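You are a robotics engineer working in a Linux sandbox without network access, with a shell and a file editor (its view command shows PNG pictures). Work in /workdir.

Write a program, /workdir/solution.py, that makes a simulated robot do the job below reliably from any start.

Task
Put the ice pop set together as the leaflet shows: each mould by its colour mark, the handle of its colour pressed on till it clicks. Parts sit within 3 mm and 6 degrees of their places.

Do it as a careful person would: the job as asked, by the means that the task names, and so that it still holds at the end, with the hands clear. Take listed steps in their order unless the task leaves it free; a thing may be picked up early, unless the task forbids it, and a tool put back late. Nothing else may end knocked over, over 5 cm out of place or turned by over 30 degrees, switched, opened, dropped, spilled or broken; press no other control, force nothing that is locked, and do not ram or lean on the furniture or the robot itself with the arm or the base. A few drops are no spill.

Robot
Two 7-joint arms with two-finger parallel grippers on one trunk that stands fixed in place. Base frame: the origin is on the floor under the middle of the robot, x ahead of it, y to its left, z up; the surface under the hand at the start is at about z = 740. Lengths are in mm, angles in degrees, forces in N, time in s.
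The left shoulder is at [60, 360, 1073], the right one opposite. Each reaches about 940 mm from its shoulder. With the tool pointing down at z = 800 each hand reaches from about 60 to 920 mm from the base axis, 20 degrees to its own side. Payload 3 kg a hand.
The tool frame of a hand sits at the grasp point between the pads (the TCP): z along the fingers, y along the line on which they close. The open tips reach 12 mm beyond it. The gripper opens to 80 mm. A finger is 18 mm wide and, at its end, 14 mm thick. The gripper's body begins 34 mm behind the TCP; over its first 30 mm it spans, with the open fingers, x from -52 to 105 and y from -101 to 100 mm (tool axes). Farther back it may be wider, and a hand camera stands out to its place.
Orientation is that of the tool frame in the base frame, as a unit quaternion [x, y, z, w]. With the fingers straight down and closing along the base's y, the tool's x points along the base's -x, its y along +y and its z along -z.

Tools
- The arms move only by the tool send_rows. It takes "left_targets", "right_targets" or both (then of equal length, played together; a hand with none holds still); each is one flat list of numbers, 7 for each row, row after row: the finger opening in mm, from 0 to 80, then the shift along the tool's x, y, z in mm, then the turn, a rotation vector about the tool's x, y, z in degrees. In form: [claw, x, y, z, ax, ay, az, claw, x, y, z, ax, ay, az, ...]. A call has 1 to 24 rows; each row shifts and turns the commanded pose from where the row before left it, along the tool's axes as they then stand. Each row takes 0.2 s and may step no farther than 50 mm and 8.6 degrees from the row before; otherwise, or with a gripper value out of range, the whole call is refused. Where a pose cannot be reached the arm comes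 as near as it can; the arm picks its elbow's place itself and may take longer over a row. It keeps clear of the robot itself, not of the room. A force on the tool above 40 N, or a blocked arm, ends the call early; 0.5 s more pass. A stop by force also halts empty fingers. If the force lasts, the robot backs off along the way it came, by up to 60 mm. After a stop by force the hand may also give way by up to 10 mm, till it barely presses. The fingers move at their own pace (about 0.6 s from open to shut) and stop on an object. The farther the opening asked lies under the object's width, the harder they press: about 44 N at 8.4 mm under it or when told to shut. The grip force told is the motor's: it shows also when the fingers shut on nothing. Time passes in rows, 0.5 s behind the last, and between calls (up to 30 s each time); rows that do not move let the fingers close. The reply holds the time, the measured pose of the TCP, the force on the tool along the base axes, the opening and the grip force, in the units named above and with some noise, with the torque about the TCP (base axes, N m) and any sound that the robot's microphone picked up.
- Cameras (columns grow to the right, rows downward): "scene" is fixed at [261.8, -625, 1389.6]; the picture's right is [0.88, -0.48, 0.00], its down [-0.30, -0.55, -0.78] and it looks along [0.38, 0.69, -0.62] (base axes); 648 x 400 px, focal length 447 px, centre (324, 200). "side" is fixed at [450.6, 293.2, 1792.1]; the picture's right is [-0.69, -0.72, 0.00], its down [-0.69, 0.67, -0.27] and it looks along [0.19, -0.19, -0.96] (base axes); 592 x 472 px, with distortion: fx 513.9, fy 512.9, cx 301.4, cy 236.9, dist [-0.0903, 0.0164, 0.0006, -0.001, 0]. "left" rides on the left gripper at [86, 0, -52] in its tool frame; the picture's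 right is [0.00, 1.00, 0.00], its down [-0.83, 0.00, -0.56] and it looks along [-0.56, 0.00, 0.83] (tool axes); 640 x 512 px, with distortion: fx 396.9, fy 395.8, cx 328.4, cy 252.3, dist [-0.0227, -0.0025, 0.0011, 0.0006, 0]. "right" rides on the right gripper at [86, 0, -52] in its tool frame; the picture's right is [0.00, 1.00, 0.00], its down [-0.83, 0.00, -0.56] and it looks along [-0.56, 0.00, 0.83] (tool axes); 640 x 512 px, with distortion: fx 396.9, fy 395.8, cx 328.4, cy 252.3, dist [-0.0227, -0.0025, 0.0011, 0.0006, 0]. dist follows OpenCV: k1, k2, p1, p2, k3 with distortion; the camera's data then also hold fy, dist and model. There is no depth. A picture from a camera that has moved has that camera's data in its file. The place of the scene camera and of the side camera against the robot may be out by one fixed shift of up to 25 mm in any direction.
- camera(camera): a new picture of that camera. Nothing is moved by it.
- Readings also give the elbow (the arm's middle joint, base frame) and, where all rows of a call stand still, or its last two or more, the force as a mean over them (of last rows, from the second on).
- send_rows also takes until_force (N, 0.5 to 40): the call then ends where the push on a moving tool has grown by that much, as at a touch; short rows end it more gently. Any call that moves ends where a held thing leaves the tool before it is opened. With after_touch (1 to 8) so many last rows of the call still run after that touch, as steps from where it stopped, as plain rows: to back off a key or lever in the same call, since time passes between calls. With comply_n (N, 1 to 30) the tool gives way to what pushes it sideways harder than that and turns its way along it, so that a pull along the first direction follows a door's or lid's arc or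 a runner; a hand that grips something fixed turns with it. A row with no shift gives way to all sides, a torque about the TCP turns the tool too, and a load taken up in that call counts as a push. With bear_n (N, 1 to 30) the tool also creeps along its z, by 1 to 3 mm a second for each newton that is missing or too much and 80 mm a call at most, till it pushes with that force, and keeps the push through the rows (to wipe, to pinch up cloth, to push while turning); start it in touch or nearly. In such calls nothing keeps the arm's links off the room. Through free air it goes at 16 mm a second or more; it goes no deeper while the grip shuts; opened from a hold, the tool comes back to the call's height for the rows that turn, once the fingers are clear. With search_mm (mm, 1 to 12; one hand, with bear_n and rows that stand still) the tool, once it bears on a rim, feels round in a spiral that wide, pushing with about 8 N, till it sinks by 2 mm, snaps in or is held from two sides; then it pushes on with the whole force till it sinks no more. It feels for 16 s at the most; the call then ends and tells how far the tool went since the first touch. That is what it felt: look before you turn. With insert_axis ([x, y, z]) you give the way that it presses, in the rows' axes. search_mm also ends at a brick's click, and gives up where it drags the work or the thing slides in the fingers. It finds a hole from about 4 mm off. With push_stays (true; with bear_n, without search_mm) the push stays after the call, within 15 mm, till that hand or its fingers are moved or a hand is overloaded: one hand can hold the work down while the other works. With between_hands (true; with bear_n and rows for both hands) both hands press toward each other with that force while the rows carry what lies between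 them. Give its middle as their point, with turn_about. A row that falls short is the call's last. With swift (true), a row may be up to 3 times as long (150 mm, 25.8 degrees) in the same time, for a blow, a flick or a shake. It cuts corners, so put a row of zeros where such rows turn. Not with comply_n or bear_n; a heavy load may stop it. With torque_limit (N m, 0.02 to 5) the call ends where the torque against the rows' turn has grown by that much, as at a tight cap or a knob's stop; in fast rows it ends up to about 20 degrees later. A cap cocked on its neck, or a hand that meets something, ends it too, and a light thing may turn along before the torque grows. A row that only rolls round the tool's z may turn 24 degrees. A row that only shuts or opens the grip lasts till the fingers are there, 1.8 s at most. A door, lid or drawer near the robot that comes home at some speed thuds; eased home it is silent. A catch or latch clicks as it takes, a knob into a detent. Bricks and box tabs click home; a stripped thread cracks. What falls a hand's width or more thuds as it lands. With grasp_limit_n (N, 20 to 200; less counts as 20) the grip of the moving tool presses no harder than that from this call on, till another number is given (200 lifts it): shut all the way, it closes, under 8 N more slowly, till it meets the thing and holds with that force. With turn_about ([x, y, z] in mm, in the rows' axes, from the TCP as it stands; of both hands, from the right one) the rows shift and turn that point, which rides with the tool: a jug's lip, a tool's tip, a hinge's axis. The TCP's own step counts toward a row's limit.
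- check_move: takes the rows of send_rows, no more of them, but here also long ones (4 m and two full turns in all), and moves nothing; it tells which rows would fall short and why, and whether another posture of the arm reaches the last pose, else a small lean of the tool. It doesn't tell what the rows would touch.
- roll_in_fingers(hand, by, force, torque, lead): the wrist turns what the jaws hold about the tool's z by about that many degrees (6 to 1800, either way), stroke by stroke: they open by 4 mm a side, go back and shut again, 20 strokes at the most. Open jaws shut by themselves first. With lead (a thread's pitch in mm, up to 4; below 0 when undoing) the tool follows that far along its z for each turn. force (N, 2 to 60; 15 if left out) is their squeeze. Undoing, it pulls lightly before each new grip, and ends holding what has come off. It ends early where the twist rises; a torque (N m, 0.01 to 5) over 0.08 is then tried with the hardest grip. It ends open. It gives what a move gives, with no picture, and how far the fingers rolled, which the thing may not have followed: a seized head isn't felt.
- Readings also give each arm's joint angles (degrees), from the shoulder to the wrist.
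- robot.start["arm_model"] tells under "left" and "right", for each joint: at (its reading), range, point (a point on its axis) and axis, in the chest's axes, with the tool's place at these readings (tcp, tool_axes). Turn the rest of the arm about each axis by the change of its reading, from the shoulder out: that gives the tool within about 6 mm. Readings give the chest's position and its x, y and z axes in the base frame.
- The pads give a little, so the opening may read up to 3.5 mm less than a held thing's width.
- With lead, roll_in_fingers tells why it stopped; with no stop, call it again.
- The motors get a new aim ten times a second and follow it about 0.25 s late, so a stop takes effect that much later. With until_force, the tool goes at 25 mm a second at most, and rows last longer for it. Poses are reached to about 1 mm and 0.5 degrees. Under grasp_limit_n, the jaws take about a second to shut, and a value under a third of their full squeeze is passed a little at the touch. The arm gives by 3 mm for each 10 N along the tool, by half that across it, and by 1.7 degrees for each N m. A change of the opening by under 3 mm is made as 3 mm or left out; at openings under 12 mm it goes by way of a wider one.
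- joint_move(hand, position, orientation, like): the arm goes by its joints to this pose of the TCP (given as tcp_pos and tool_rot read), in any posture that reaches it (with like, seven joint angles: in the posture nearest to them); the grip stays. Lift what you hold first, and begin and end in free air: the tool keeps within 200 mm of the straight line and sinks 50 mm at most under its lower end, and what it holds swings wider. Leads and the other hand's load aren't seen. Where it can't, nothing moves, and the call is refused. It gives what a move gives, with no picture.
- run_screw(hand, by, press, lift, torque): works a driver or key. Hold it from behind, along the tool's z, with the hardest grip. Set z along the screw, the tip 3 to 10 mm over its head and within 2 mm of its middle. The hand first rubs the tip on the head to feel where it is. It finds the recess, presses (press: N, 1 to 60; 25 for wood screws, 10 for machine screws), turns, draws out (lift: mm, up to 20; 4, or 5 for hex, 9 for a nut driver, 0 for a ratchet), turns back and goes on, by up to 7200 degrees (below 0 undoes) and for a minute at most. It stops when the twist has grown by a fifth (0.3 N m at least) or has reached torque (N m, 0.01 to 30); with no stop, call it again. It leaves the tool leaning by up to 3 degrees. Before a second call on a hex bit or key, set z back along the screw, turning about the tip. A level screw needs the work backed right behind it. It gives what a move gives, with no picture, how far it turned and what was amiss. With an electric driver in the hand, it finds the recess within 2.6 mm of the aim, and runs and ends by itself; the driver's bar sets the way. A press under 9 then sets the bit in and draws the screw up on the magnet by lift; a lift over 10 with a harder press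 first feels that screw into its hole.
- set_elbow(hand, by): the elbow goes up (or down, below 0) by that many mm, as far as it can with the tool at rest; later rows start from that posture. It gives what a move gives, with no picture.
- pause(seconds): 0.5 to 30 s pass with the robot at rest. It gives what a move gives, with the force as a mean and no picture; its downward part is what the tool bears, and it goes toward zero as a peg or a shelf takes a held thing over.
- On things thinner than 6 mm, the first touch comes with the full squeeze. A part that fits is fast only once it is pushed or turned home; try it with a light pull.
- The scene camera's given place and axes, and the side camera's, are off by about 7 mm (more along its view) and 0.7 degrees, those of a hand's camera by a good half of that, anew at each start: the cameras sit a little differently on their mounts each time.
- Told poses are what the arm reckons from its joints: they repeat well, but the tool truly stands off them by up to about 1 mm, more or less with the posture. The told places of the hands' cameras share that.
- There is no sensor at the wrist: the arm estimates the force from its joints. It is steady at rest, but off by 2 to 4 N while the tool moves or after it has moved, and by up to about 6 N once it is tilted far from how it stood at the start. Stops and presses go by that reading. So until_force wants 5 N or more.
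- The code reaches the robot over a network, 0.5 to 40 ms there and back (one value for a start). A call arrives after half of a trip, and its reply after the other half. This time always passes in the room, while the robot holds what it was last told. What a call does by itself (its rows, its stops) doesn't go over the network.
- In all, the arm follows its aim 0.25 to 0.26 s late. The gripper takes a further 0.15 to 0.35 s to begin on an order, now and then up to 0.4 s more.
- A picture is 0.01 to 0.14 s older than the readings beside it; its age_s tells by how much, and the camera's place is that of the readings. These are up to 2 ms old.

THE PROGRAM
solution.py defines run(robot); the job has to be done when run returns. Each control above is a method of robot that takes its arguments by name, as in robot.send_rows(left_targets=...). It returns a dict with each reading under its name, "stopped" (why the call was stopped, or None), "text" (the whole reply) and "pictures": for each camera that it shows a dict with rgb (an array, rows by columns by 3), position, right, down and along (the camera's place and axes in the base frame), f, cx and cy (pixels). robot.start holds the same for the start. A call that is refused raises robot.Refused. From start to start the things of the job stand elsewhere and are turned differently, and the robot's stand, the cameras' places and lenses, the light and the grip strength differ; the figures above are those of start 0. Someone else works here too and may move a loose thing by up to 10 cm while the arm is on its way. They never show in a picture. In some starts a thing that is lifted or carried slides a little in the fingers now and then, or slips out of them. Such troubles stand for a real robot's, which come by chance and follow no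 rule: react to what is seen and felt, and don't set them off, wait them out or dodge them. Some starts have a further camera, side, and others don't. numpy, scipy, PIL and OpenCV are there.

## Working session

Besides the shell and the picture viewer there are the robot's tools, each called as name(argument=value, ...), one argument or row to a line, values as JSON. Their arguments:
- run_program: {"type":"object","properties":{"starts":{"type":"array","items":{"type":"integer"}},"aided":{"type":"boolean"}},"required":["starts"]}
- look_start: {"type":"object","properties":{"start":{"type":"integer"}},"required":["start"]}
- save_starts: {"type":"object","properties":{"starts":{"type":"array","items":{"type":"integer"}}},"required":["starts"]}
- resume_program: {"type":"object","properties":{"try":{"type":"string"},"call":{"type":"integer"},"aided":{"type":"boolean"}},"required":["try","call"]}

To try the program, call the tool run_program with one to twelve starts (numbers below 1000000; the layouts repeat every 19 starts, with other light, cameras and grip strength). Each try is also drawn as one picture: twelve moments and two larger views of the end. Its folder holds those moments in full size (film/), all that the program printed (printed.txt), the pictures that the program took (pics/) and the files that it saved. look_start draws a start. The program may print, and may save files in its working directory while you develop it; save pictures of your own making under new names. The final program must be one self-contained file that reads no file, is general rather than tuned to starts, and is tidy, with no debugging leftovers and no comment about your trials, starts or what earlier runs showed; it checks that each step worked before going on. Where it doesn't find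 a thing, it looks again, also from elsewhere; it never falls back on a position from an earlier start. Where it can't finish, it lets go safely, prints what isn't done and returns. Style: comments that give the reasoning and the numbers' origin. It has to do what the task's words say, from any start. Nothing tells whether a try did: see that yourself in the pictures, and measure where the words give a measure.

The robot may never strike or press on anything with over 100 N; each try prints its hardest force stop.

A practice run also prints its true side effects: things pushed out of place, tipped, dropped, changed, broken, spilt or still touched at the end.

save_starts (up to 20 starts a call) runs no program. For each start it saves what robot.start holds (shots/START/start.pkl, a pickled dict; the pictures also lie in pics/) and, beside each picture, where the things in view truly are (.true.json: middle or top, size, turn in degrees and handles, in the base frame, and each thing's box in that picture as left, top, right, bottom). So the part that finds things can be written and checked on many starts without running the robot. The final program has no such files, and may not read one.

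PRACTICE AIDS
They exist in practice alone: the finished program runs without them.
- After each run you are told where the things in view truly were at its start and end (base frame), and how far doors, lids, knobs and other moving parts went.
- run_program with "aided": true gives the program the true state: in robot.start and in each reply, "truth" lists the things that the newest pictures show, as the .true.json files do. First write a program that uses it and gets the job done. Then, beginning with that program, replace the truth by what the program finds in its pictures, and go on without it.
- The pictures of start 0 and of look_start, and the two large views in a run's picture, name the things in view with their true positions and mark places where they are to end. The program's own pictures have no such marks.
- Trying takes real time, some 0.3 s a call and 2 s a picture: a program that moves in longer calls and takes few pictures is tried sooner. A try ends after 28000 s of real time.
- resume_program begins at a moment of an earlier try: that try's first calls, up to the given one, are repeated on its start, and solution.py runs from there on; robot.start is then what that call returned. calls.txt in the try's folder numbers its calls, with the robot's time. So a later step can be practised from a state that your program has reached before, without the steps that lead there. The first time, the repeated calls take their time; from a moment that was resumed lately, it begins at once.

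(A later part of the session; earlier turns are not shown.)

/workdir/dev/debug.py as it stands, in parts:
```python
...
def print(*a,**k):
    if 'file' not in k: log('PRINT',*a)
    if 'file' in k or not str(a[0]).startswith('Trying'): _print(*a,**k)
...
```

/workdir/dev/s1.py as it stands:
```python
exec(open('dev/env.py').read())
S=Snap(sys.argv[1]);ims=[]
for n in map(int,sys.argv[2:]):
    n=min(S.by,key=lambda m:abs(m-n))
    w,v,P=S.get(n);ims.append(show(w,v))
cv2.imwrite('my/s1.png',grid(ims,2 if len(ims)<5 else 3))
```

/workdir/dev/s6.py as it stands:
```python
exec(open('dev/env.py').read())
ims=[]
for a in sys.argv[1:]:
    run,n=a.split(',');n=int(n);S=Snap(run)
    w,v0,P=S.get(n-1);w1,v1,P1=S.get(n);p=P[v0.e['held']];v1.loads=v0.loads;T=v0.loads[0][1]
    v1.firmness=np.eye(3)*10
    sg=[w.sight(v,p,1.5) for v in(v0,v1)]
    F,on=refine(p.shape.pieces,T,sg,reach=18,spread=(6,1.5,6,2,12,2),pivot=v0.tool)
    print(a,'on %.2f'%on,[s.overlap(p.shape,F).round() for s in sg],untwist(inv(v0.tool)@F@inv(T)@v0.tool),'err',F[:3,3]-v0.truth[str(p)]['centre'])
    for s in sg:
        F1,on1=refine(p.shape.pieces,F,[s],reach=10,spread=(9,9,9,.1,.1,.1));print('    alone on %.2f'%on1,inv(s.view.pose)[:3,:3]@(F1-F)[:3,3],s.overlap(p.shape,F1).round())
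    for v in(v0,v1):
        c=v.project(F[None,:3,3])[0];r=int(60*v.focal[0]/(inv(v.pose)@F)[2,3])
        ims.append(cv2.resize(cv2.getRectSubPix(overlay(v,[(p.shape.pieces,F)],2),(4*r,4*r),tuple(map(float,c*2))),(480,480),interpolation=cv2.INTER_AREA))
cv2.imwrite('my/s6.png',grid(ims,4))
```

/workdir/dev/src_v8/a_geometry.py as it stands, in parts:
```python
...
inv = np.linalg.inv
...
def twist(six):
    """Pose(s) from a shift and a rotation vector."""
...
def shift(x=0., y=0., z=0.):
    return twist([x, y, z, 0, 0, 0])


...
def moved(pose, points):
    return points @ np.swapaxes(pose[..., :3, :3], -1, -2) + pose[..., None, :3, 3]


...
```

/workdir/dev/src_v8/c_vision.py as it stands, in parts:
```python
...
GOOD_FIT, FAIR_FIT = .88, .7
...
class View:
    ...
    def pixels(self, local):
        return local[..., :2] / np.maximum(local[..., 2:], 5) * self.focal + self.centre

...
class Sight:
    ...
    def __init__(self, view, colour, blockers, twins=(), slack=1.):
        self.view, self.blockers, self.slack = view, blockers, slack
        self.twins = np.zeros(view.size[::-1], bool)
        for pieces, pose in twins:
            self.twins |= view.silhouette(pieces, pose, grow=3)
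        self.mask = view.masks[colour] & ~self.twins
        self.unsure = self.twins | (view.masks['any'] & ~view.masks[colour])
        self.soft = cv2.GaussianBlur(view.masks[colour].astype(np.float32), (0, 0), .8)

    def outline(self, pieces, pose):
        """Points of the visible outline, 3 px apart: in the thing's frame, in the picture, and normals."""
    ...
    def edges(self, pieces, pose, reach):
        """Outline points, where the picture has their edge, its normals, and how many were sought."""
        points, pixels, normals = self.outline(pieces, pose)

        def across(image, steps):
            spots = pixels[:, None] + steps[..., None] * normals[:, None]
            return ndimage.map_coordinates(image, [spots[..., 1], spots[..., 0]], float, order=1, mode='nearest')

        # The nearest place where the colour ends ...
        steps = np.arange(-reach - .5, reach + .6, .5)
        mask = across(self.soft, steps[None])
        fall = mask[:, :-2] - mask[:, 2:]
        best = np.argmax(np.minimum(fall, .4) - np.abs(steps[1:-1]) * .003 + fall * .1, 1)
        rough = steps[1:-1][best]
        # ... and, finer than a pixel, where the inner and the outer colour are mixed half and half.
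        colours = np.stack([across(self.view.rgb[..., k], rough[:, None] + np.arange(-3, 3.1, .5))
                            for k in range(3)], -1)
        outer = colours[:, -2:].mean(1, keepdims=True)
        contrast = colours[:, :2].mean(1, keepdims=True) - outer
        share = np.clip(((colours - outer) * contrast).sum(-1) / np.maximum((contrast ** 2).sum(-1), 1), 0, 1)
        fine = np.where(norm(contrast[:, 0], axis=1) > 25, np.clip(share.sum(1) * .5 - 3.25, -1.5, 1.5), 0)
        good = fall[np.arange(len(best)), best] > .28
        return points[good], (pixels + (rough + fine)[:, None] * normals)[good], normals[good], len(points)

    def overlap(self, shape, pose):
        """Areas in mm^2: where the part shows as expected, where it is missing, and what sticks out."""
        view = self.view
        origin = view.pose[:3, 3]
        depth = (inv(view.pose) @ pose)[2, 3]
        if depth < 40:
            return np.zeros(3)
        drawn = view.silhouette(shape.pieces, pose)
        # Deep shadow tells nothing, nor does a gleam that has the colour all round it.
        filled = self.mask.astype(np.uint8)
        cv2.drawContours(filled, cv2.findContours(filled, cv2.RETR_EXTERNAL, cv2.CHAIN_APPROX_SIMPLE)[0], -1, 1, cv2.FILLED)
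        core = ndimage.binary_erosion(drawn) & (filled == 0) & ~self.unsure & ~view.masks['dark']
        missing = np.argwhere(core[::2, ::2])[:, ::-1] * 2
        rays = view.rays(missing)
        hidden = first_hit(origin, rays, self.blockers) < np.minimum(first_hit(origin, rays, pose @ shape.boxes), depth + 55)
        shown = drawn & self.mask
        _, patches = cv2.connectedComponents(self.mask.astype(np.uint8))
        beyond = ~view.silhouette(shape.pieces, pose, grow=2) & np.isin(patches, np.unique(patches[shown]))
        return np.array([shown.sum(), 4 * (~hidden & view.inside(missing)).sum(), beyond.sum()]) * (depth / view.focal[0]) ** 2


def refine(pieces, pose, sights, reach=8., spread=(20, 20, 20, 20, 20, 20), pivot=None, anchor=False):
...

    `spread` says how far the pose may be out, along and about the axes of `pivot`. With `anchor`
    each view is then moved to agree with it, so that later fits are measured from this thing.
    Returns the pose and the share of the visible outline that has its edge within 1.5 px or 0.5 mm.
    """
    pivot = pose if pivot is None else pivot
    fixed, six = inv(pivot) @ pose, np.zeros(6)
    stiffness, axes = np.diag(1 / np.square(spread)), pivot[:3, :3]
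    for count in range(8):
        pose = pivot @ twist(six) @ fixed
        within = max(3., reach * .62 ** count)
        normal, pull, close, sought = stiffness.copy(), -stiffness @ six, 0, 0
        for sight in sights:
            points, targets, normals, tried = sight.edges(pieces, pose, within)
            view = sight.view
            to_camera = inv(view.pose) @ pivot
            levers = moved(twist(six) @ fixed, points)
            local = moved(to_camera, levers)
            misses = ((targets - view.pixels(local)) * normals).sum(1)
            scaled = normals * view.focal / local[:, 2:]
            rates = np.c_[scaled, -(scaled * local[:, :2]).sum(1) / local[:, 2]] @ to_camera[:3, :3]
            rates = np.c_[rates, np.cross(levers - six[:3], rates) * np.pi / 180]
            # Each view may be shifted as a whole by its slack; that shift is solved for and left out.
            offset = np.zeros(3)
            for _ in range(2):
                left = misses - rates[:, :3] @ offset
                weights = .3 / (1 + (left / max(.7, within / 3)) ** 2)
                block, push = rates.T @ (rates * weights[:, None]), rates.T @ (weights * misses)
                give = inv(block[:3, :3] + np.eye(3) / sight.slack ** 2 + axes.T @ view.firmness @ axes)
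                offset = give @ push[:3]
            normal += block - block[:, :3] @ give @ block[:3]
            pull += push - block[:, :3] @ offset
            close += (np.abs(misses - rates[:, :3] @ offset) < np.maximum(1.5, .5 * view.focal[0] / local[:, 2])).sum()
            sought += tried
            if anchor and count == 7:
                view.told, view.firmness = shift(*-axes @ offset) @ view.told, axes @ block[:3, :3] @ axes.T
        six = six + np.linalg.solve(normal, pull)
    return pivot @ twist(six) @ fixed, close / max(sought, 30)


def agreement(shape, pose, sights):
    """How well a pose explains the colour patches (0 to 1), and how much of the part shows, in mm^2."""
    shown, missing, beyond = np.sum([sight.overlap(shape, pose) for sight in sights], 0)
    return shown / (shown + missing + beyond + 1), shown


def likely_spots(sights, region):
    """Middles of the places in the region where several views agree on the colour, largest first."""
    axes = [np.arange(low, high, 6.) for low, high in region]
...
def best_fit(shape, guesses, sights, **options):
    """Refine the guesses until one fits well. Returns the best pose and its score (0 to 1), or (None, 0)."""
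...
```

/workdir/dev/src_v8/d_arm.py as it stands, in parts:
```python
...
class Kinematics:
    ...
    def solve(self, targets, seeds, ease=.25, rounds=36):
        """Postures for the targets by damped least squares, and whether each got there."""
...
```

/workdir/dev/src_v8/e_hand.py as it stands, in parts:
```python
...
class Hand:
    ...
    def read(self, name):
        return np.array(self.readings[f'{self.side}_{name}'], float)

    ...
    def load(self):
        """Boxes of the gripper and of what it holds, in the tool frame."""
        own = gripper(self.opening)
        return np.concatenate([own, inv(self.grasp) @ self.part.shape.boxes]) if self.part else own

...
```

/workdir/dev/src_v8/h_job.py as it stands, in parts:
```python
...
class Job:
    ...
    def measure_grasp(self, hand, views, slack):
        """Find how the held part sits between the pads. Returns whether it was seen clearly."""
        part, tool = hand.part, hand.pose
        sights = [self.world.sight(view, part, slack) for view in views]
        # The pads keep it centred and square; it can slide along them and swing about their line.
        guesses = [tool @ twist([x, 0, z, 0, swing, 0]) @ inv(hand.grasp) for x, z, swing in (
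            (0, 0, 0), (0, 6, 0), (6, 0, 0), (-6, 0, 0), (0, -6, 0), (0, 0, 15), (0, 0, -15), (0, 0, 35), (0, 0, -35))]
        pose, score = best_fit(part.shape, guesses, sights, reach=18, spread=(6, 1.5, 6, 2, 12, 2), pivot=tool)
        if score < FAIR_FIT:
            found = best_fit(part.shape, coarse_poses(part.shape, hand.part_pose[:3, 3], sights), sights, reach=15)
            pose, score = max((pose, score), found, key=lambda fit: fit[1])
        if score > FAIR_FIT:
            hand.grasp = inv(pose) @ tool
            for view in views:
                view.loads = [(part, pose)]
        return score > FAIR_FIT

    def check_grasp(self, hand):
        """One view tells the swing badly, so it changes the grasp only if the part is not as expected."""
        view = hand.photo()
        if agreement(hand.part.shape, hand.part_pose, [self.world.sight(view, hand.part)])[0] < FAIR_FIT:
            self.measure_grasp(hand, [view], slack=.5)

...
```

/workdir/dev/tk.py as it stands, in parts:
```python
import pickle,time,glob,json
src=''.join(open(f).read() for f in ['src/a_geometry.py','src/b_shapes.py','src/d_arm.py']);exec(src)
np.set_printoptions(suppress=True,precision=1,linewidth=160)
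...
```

View /workdir/my/s6.png

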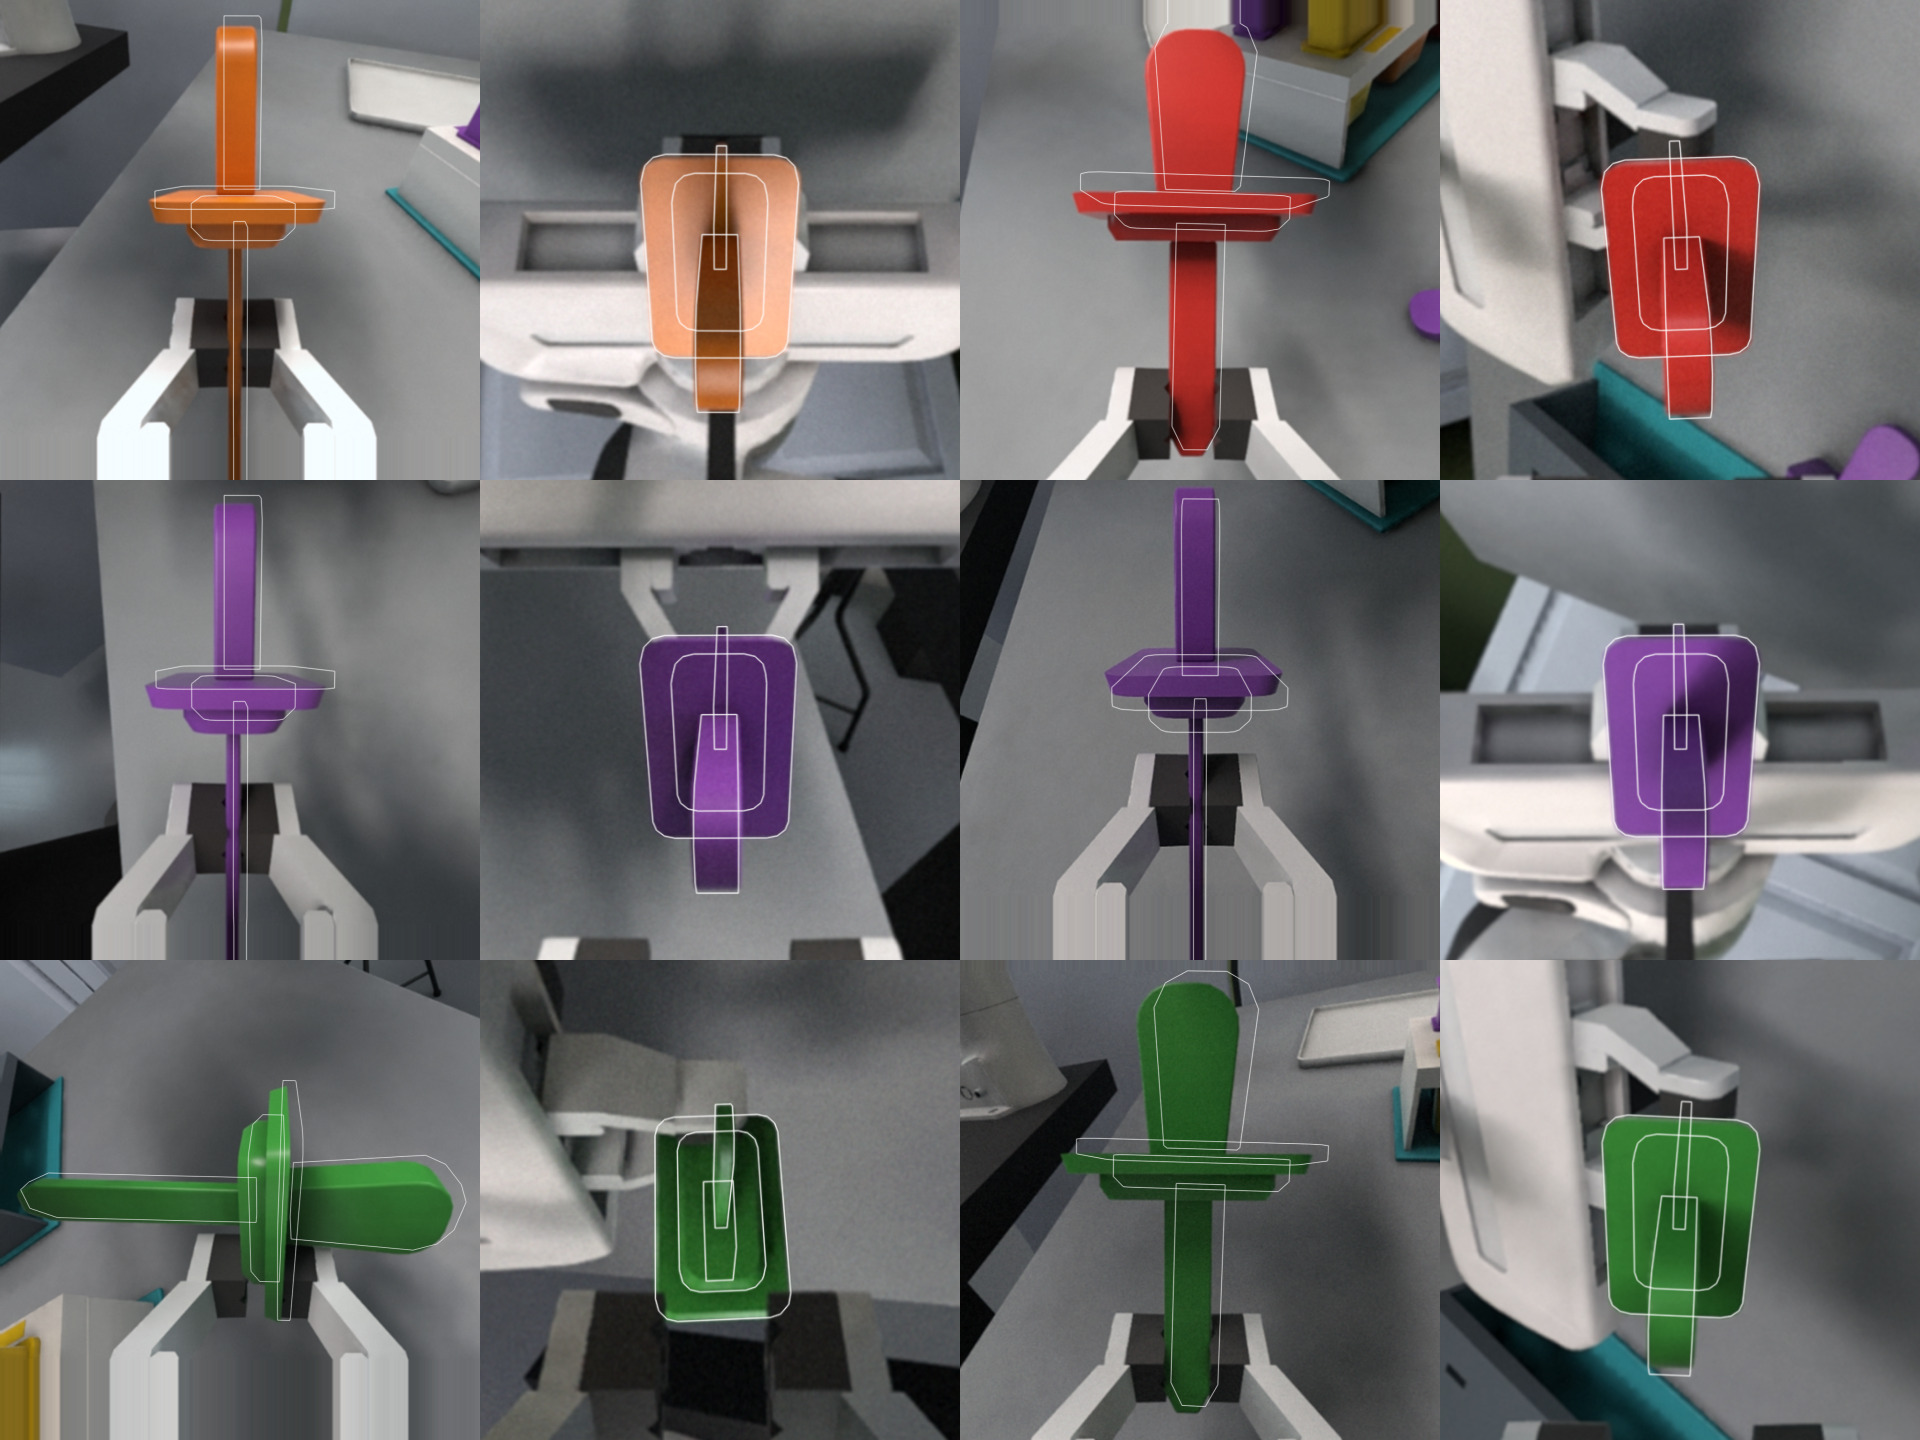

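```bash
cd /workdir && python - <<'EOF'
def sub(f,a,b):
    s=open(f).read();assert s.count(a)==1,(f,a,s.count(a));open(f,'w').write(s.replace(a,b))
B,C,E,F,G,H=['src/'+n for n in('b_shapes.py','c_vision.py','e_hand.py','f_world.py','g_plan.py','h_job.py')]
sub(C,"""    view's place may be out (the arms are true to about 1 mm).\"\"\"""","""    view's place may be out (the arms are true to about 1 mm), and `offset` how far the thing
    therefore seems shifted in it.\"\"\"""")
sub(C,"self.view, self.blockers, self.slack = view, blockers, slack","self.view, self.blockers, self.slack, self.offset = view, blockers, slack, np.zeros(3)")
sub(C,"points, pixels, normals = self.outline(pieces, pose)","points, pixels, normals = self.outline(pieces, shift(*self.offset) @ pose)")
sub(C,"""        view = self.view
        origin = view.pose[:3, 3]
        depth""","""        view, pose = self.view, shift(*self.offset) @ pose
        origin = view.pose[:3, 3]
        depth""")
s=open(C).read();a=s.index("    for count in range(8):");b=s.index("def agreement")
s=s[:a]+'''    for sight in sights:
        sight.offset = np.zeros(3)
    for count in range(9):
        pose = pivot @ twist(six) @ fixed
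        within = max(3., reach * .65 ** count)
        normal, pull, close, sought, links = stiffness.copy(), -stiffness @ six, 0, 0, []
        for sight in sights:
            points, targets, normals, tried = sight.edges(pieces, pose, within)
            view = sight.view
            to_camera = inv(view.pose) @ pivot
            levers = moved(twist(six) @ fixed, points)
            local = moved(to_camera, levers)
            misses = ((targets - view.pixels(local)) * normals).sum(1)
            scaled = normals * view.focal / local[:, 2:]
            rates = np.c_[scaled, -(scaled * local[:, :2]).sum(1) / local[:, 2]] @ to_camera[:3, :3]
            rates = np.c_[rates, np.cross(levers - six[:3], rates) * np.pi / 180]
            left = misses - rates[:, :3] @ axes.T @ sight.offset
            weights = .3 / (1 + (left / max(.7, within / 3)) ** 2)
            block, push = rates.T @ (rates * weights[:, None]), rates.T @ (weights * misses)
            # The view's own offset is eliminated here and follows from the pose's step below.
            give = inv(block[:3, :3] + np.eye(3) / sight.slack ** 2 + axes.T @ view.firmness @ axes)
            normal += block - block[:, :3] @ give @ block[:3]
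            pull += push - block[:, :3] @ give @ push[:3]
            links.append((sight, give, block[:3], push[:3]))
            close += (np.abs(left) < np.maximum(1.5, .5 * view.focal[0] / local[:, 2])).sum()
            sought += tried
        step = np.linalg.solve(normal, pull)
        six = six + step
        for sight, give, block, push in links:
            sight.offset = axes @ give @ (push - block @ step)
    for sight, _, block, _ in links if anchor else ():
        sight.view.told, sight.view.firmness = shift(*-sight.offset) @ sight.view.told, axes @ block[:, :3] @ axes.T
    return pivot @ twist(six) @ fixed, close / max(sought, 30)


'''+s[b:]
open(C,'w').write(s)
sub(H,"""        if agreement(hand.part.shape, hand.part_pose, [self.world.sight(view, hand.part)])[0] < FAIR_FIT:
""","""        sight = self.world.sight(view, hand.part, slack=1.5)
        if best_fit(hand.part.shape, [hand.part_pose], [sight], reach=14, spread=[.3] * 6)[1] < FAIR_FIT:
""")
sub(H,"spread=(6, 1.5, 6, 2, 12, 2), pivot=tool","spread=(6, 1.5, 6, 4, 12, 4), pivot=tool")
sub('dev/s6.py',"spread=(6,1.5,6,2,12,2)","spread=(6,1.5,6,4,12,4)")
EOF
python dev/s6.py 008_start100,279 008_start100,408 008_start100,498 008_start101,381 008_start106,443 008_start106,496 008_start104,336 008_start103,268 008_start102,339 008_start107,340| grep -v alone | sed 's/array//g'
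for a in 103,305,335 105,255,285 109,280,310; do IFS=, read s a b <<< "$a"; awk -v a=$a -v b=$b '{n=substr($0,2,4)+0} (n>=a&&n<=b)' runs/008_start$s/log.txt | grep -v photo | cut -c1-200 | awk '{ $3=""; print }' | head -14; echo; done
```

```text
008_start100,279 on 0.78 [([1057.,    5.,   28.]), ([1978.,    3.,    0.])] [ 3.2  0.6 -0.7  0.1 -0.5  0.3] err [ 0.5 -0.3  1.7]
008_start100,408 on 0.89 [([2210.,    4.,    3.]), ([1984.,    2.,    6.])] [ 2.8  1.2  4.2  1.  -0.6  0.9] err [1.6 0.5 0.4]
008_start100,498 on 0.86 [([1044.,   18.,   10.]), ([1993.,    2.,    0.])] [-1.   2.4  9.1  0.8  3.4  0.3] err [ 0.4  0.1 -1.1]
008_start101,381 on 0.91 [([1112.,   11.,    8.]), ([1963.,    5.,    0.])] [-0.6  0.6 -1.  -0.2 -0.1 -0.4] err [0.2 0.5 0.4]
008_start106,443 on 0.91 [([1983.,    8.,   15.]), ([1494.,   12.,    0.])] [ 0.8  2.  -2.  -1.  -1.1  0.8] err [-0.7  2.9 -0.7]
008_start106,496 on 0.90 [([2168.,    3.,    9.]), ([1963.,   12.,    1.])] [ 3.3  2.4  0.7 -2.1  0.6 -0.9] err [1.5 2.3 0. ]
008_start104,336 on 0.86 [([2156.,   12.,   13.]), ([1988.,   14.,    0.])] [ 1.6  0.1  1.  12.6  2.   7.1] err [ 1.6 -2.1  0.4]
008_start103,268 on 0.92 [([2195.,    2.,   16.]), ([2017.,    0.,    0.])] [0.8 0.7 1.8 4.4 1.9 2.2] err [-0.   2.   1.2]
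008_start102,339 on 0.92 [([2155.,    3.,   11.]), ([1591.,    5.,    0.])] [ 0.6 -0.9 -1.   0.1 -0.5  0.1] err [-0.4 -0.7  0.1]
008_start107,340 on 0.91 [([2188.,    2.,    8.]), ([1830.,    3.,    0.])] [ 1.1  1.   2.3 -0.3  0.2 -0.2] err [ 0.8  1.  -1.5]
[ 307  692] fit handle views 2 score 0.95 moved 2.2
[ 307  692] rest orange handle [698.1 116.5 830.2] done TRUE-err [0.1 0.5 1.2] tilt 0/0 off seat [-0.6 -1. 1.5 -0.3 0.3 0.2]
[ 307  693] PICK red handle right w12 p[ 0. 5. -43.] lean120 skew 24 cost 3.7 out [ 0. 0. 55.]
[ 315  702] fit handle views 1 score 0.99 moved 2.2
[ 317  705] TRUE-moved handle drainer [703.0, -183.0, 773.0] [700.0, -175.0, 773.0] -92.0 -92.0
[ 319  707] grip False opening 33.8 of 12 force 0.1 at [ -0.7 -0.4 -56.9 -0.7 0.5 0.7] F [ 2.2 -1.2 2.2]
[ 319  707] PRINT Trying anew: the right hand missed the red handle.
[ 319  707] FIND red handle [ 731.5 -330.7 757.9]
[ 323  712] DOUBT purple handle TRUE-err [ 2.4 -7.6 -0.2] tilt 106/106
[ 326  716] fit handle views 2 score 0.21 moved 12.1
[ 326  716] fit handle views 2 score 0.98 moved 5.1
[ 326  716] rest red handle [ 748.8 -313.9 769.5] TRUE-err [-0.2 0.1 0.5] tilt 115/114
[ 326  716] FIND purple handle [ 625.4 -102.6 763.8]
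[ 329  720] fit handle views 2 score 0.88 moved 9.2

[ 261  603] fit handle views 1 score 0.96 moved 2.0
[ 265  608] grip False opening 37.0 of 12 force 0.1 at [ 2. -0.2 -55.5 -0.1 -0.2 -0.1] F [ 1.1 -0.5 -1. ]
[ 265  608] PRINT Trying anew: the right hand missed the orange handle.
[ 265  608] FIND orange handle [ 718. -386.7 758.3]
[ 273  616] fit handle views 2 score 0.17 moved 27.5
[ 273  618] fit handle views 2 score 0.90 moved 14.9
[ 273  618] rest orange handle [ 693.5 -375.5 770.8] TRUE-err [ 0.5 0.5 -0.2] tilt 116/116
[ 273  623] PICK orange handle right w3 p[ 6. 0. -42.] lean105 skew 8 cost 2.7 out [-10. -17.9 51. ]
[ 278  629] fit handle views 1 score 0.90 moved 3.3
[ 280  632] grip True opening 2.6 of 3 force 30.9 at [-0.2 -0.8 0.2 0.1 0.1 -0.3] F [ 1.6 -2.5 0.5]
[ 283  636] held right TRUE-err [ 1.6 -0.3 -0.8] tilt 115/114
[ 283  640] HANDOVER orange handle to left w8 p[ 0. 0. 37.] lean0 at [ 460. -130. 860.]

[ 280  614] held right TRUE-err [-0.9 0.2 0.5] tilt 106/106
[ 280  618] HANDOVER orange handle to left w8 p[ 0. 0. 37.] lean0 at [530. 130. 860.]
[ 290  634] fit handle views 2 score 0.58 moved 4.8
[ 290  635] fit handle views 2 score 0.74 moved 4.4
[ 290  635] grasp True right change [ 1.5 -0.2 1.5 -25.2 0.3 0.2] TRUE-err [-1.8 -1.2 -1.3] tilt 66/66
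[ 293  641] grip False opening 20.4 of 8 force 0.0 at [ -0.6 -1.5 -41.6 -0.3 0.3 3.7] F [-0.5 -1.5 1. ]
[ 293  641] PRINT Trying anew: the left hand missed the orange handle.
[ 293  646] HANDOVER orange handle to left w8 p[ 0. 0. 37.] lean0 at [530. 130. 860.]
[ 304  661] fit handle views 2 score 0.96 moved 3.3
[ 304  661] grasp True right change [-1.9 -1.8 0.7 0.7 0.2 -0.4] TRUE-err [-0.5 0.5 -0.4] tilt 67/66
[ 307  665] grip True opening 8.5 of 8 force 39.6 at [-0. -0.4 0.2 0.1 -0.2 -0.1] F [-0.2 1.5 3. ]
[ 310  669] held left TRUE-err [0.6 0.1 0.6] tilt 67/67
[ 310  669] PLACE orange handle left w8 p[ 0. 0. 37.] lean0 gap -0
```

```bash
cd /workdir && cat > dev/calls.py <<'EOF'
import pickle,sys
s,rec=pickle.load(open(f'/workdir/runs/{sys.argv[1]}/rec.pkl','rb'));h=sys.argv[2]
for k in range(int(sys.argv[3]),int(sys.argv[4])+1):
    n,o=rec[k-1]
    if isinstance(o,str) or n=='camera': print(k,n,o if isinstance(o,str) else '');continue
    print(k,n,o['clock'],o[h+'_tcp_pos'],'w',o[h+'_gripper_width'],'g',o[h+'_finger_force'],'F',o[h+'_contact_force'],(o['stopped'] or '')[:70],[l for l in o['text'].splitlines() if 'heard' in l])
EOF
python dev/calls.py 008_start103 right 314 319; python dev/calls.py 008_start105 right 260 265; python dev/calls.py 008_start109 left 291 293; grep -h PICK runs/008_start10*/log.txt | grep handle | grep -v "w8 .*skew 0" | cut -c20-130; python dev/s1.py 008_start103 315 322 ; cp my/s1.png my/s1a.png; python dev/s1.py 008_start105 261 278; python - <<'EOF'
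import cv2,numpy as np
cv2.imwrite('/workdir/my/s1.png',np.vstack([cv2.imread('/workdir/my/s1a.png'),cv2.imread('/workdir/my/s1.png')]))
EOF
```

```text
314 send_rows 516.4 [680.1, -357.4, 823.8] w 33.5 g 0.0 F [2.9, -1.9, 1.5]  []
315 camera 
316 send_rows 519.4 [692.0, -334.3, 774.4] w 33.5 g 0.0 F [2.5, -3.0, 1.2]  []
317 send_rows 520.6 [691.9, -334.4, 774.0] w 2.8 g 38.1 F [3.9, -4.2, 2.6]  []
318 send_rows 521.7 [691.9, -334.4, 774.0] w 33.8 g 0.1 F [3.9, -4.1, 2.7]  []
319 send_rows 523.4 [680.0, -357.7, 824.3] w 33.8 g 0.1 F [2.2, -1.2, 2.2]  []
260 send_rows 427.2 [768.1, -418.2, 820.5] w 37.3 g 0.1 F [0.5, 0.1, 0.4]  []
261 camera 
262 send_rows 430.2 [757.7, -388.3, 773.9] w 37.3 g 0.0 F [1.1, -0.7, -0.5]  []
263 send_rows 431.3 [757.6, -388.2, 773.7] w 2.9 g 30.5 F [1.2, -0.3, -0.8]  []
264 send_rows 432.4 [757.6, -388.3, 773.8] w 37.0 g 0.1 F [1.3, -0.3, -0.8]  []
265 send_rows 434.2 [768.2, -417.7, 820.4] w 37.0 g 0.1 F [1.1, -0.5, -1.0]  []
291 send_rows 470.9 [517.8, 199.8, 888.6] w 20.4 g 0.1 F [-0.1, -0.3, 1.5]  []
292 send_rows 473.0 [523.2, 164.7, 871.7] w 20.4 g 0.0 F [0.1, 0.8, 1.1]  []
293 send_rows 474.5 [517.9, 200.4, 888.6] w 20.4 g 0.0 F [-0.5, -1.5, 1.0]  []
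PICK orange handle left w23 p[ 0. 10. 38.] lean75 skew 0 cost 4.1 out [-25.   0.   5.]
PICK red handle right w12 p[  0.   0. -40.] lean120 skew 0 cost 1.8 out [  6.6 -11.6  53.4]
PICK purple handle left w23 p[ 0. 10. 35.] lean90 skew 0 cost 4.0 out [-60.   0.   5.]
PICK orange handle right w12 p[  0.   0. -40.] lean135 skew 0 cost 2.0 out [-24.4  17.3  46.2]
PICK red handle right w3 p[  0.   0. -27.] lean120 skew 0 cost 1.4 out [ 0.  0. 55.]
PICK purple handle left w23 p[ -0. -10.  35.] lean90 skew 0 cost 3.4 out [ 0.  0. 55.]
PICK orange handle right w23 p[ -0. -10.  32.] lean105 skew 0 cost 3.5 out [ 0.  0. 55.]
PICK orange handle right w10 p[27.  4.  8.] lean90 skew 8 cost 3.2 out [ 0.  0. 55.]
PICK red handle right w12 p[ -0.  -5. -43.] lean120 skew 8 cost 2.7 out [14.9 -6.7 52.5]
PICK green handle left w12 p[  0.   6. -14.] lean90 skew 16 cost 3.4 out [ 0.  0. 55.]
PICK orange handle right w12 p[  0.   5. -43.] lean120 skew 8 cost 2.2 out [ 0.  0. 55.]
PICK red handle right w12 p[  0.   5. -43.] lean120 skew 24 cost 3.7 out [ 0.  0. 55.]
PICK red handle right w12 p[  0.   2. -46.] lean165 skew 24 cost 3.7 out [ 12.5 -21.7   5. ]
PICK purple handle left w12 p[  0.   0. -27.] lean120 skew 0 cost 1.9 out [-52.   -7.3  16.3]
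PICK purple handle left w12 p[  0.   5. -43.] lean120 skew 16 cost 2.7 out [-21.   -8.5  50.1]
PICK green handle right w12 p[  0.   0. -14.] lean105 skew 0 cost 2.1 out [-53.5  -9.2   9.1]
PICK orange handle right w12 p[  0.   5. -43.] lean120 skew 32 cost 3.5 out [ 0.  0. 55.]
PICK orange handle right w3 p[  6.   0. -42.] lean105 skew 8 cost 2.7 out [-10.  -17.9  51. ]
PICK purple handle right w23 p[ -0. -10.  35.] lean90 skew 0 cost 4.1 out [-60.   0.   5.]
PICK green handle right w23 p[ 0. 10. 35.] lean90 skew 0 cost 5.4 out [-52.  30.   5.]
PICK orange handle right w10 p[-23.   6.   8.] lean90 skew 0 cost 3.9 out [ 0.  0. 55.]
PICK green handle left w10 p[-23.   6.   8.] lean90 skew 8 cost 4.4 out [-10.5  -5.4  53.7]
PICK purple handle right w23 p[ 0.  8. 33.] lean105 skew 0 cost 3.5 out [ 0.  0. 55.]
PICK purple handle right w12 p[  0.   0. -40.] lean120 skew 0 cost 1.6 out [ 0.  0. 55.]
PICK green handle left w10 p[23.  6.  8.] lean90 skew 8 cost 4.7 out [-12.5  21.7   5. ]
PICK orange handle right w12 p[  0.   6. -14.] lean90 skew 16 cost 3.4 out [-21.7  12.5   5. ]
PICK purple handle left w12 p[  0.   0. -14.] lean120 skew 0 cost 1.7 out [ 0.  0. 55.]
```

View /workdir/my/s1.png

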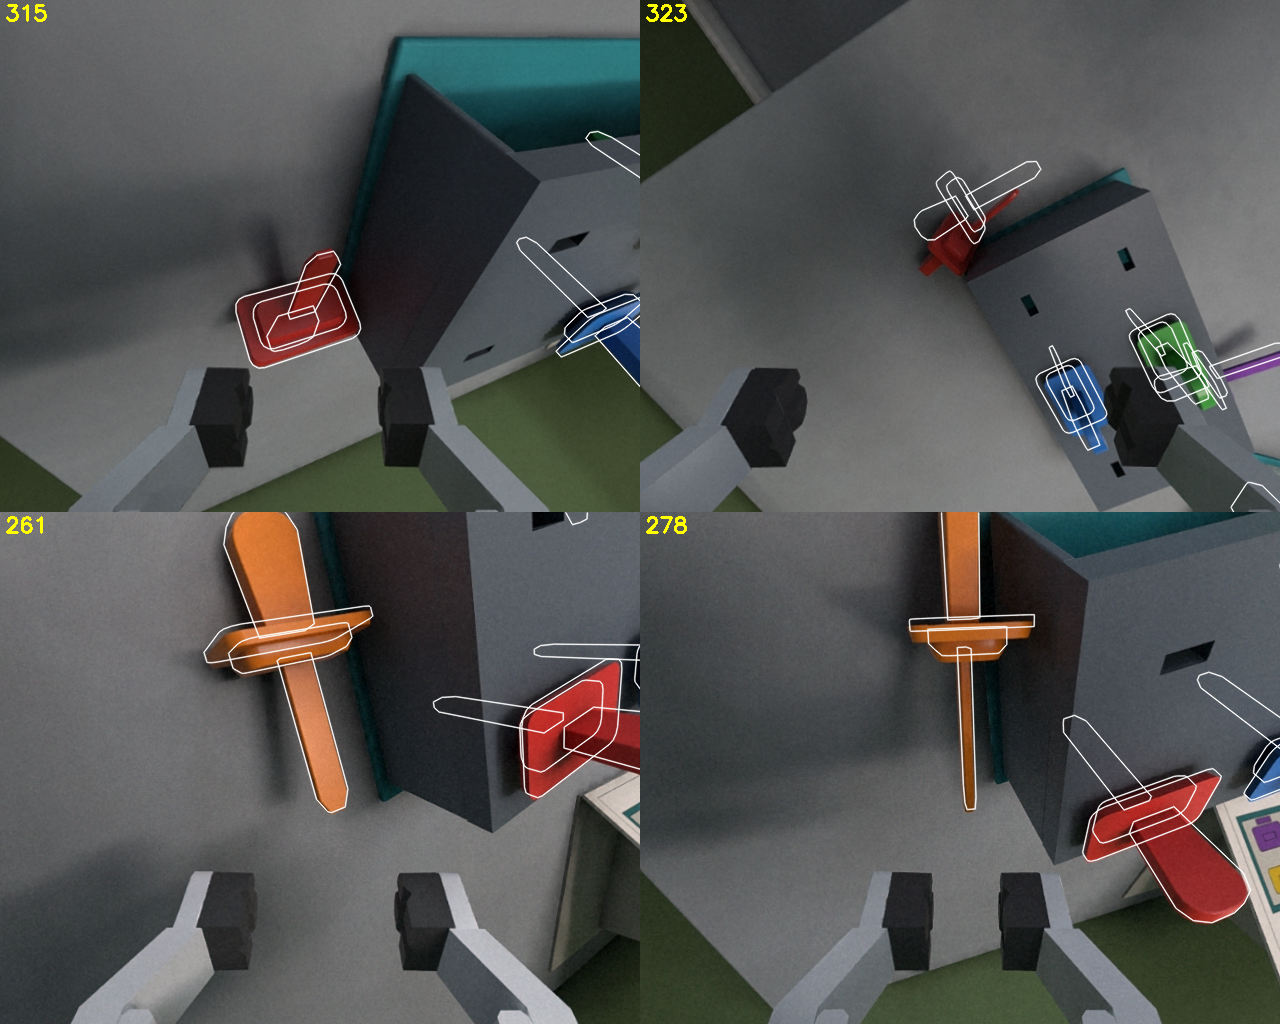

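```bash
cd /workdir && wc -l src/* && cat build.sh
```

```text
  129 src/a_geometry.py
  144 src/b_shapes.py
  444 src/c_vision.py
   99 src/d_arm.py
  195 src/e_hand.py
  147 src/f_world.py
  260 src/g_plan.py
  371 src/h_job.py
 1789 total
#!/bin/sh
# build.sh [final]
cd /workdir; cat src/[a-z]_*.py > solution.py
[ "$1" = final ] || cat dev/debug.py >> solution.py
python -m py_compile solution.py
```

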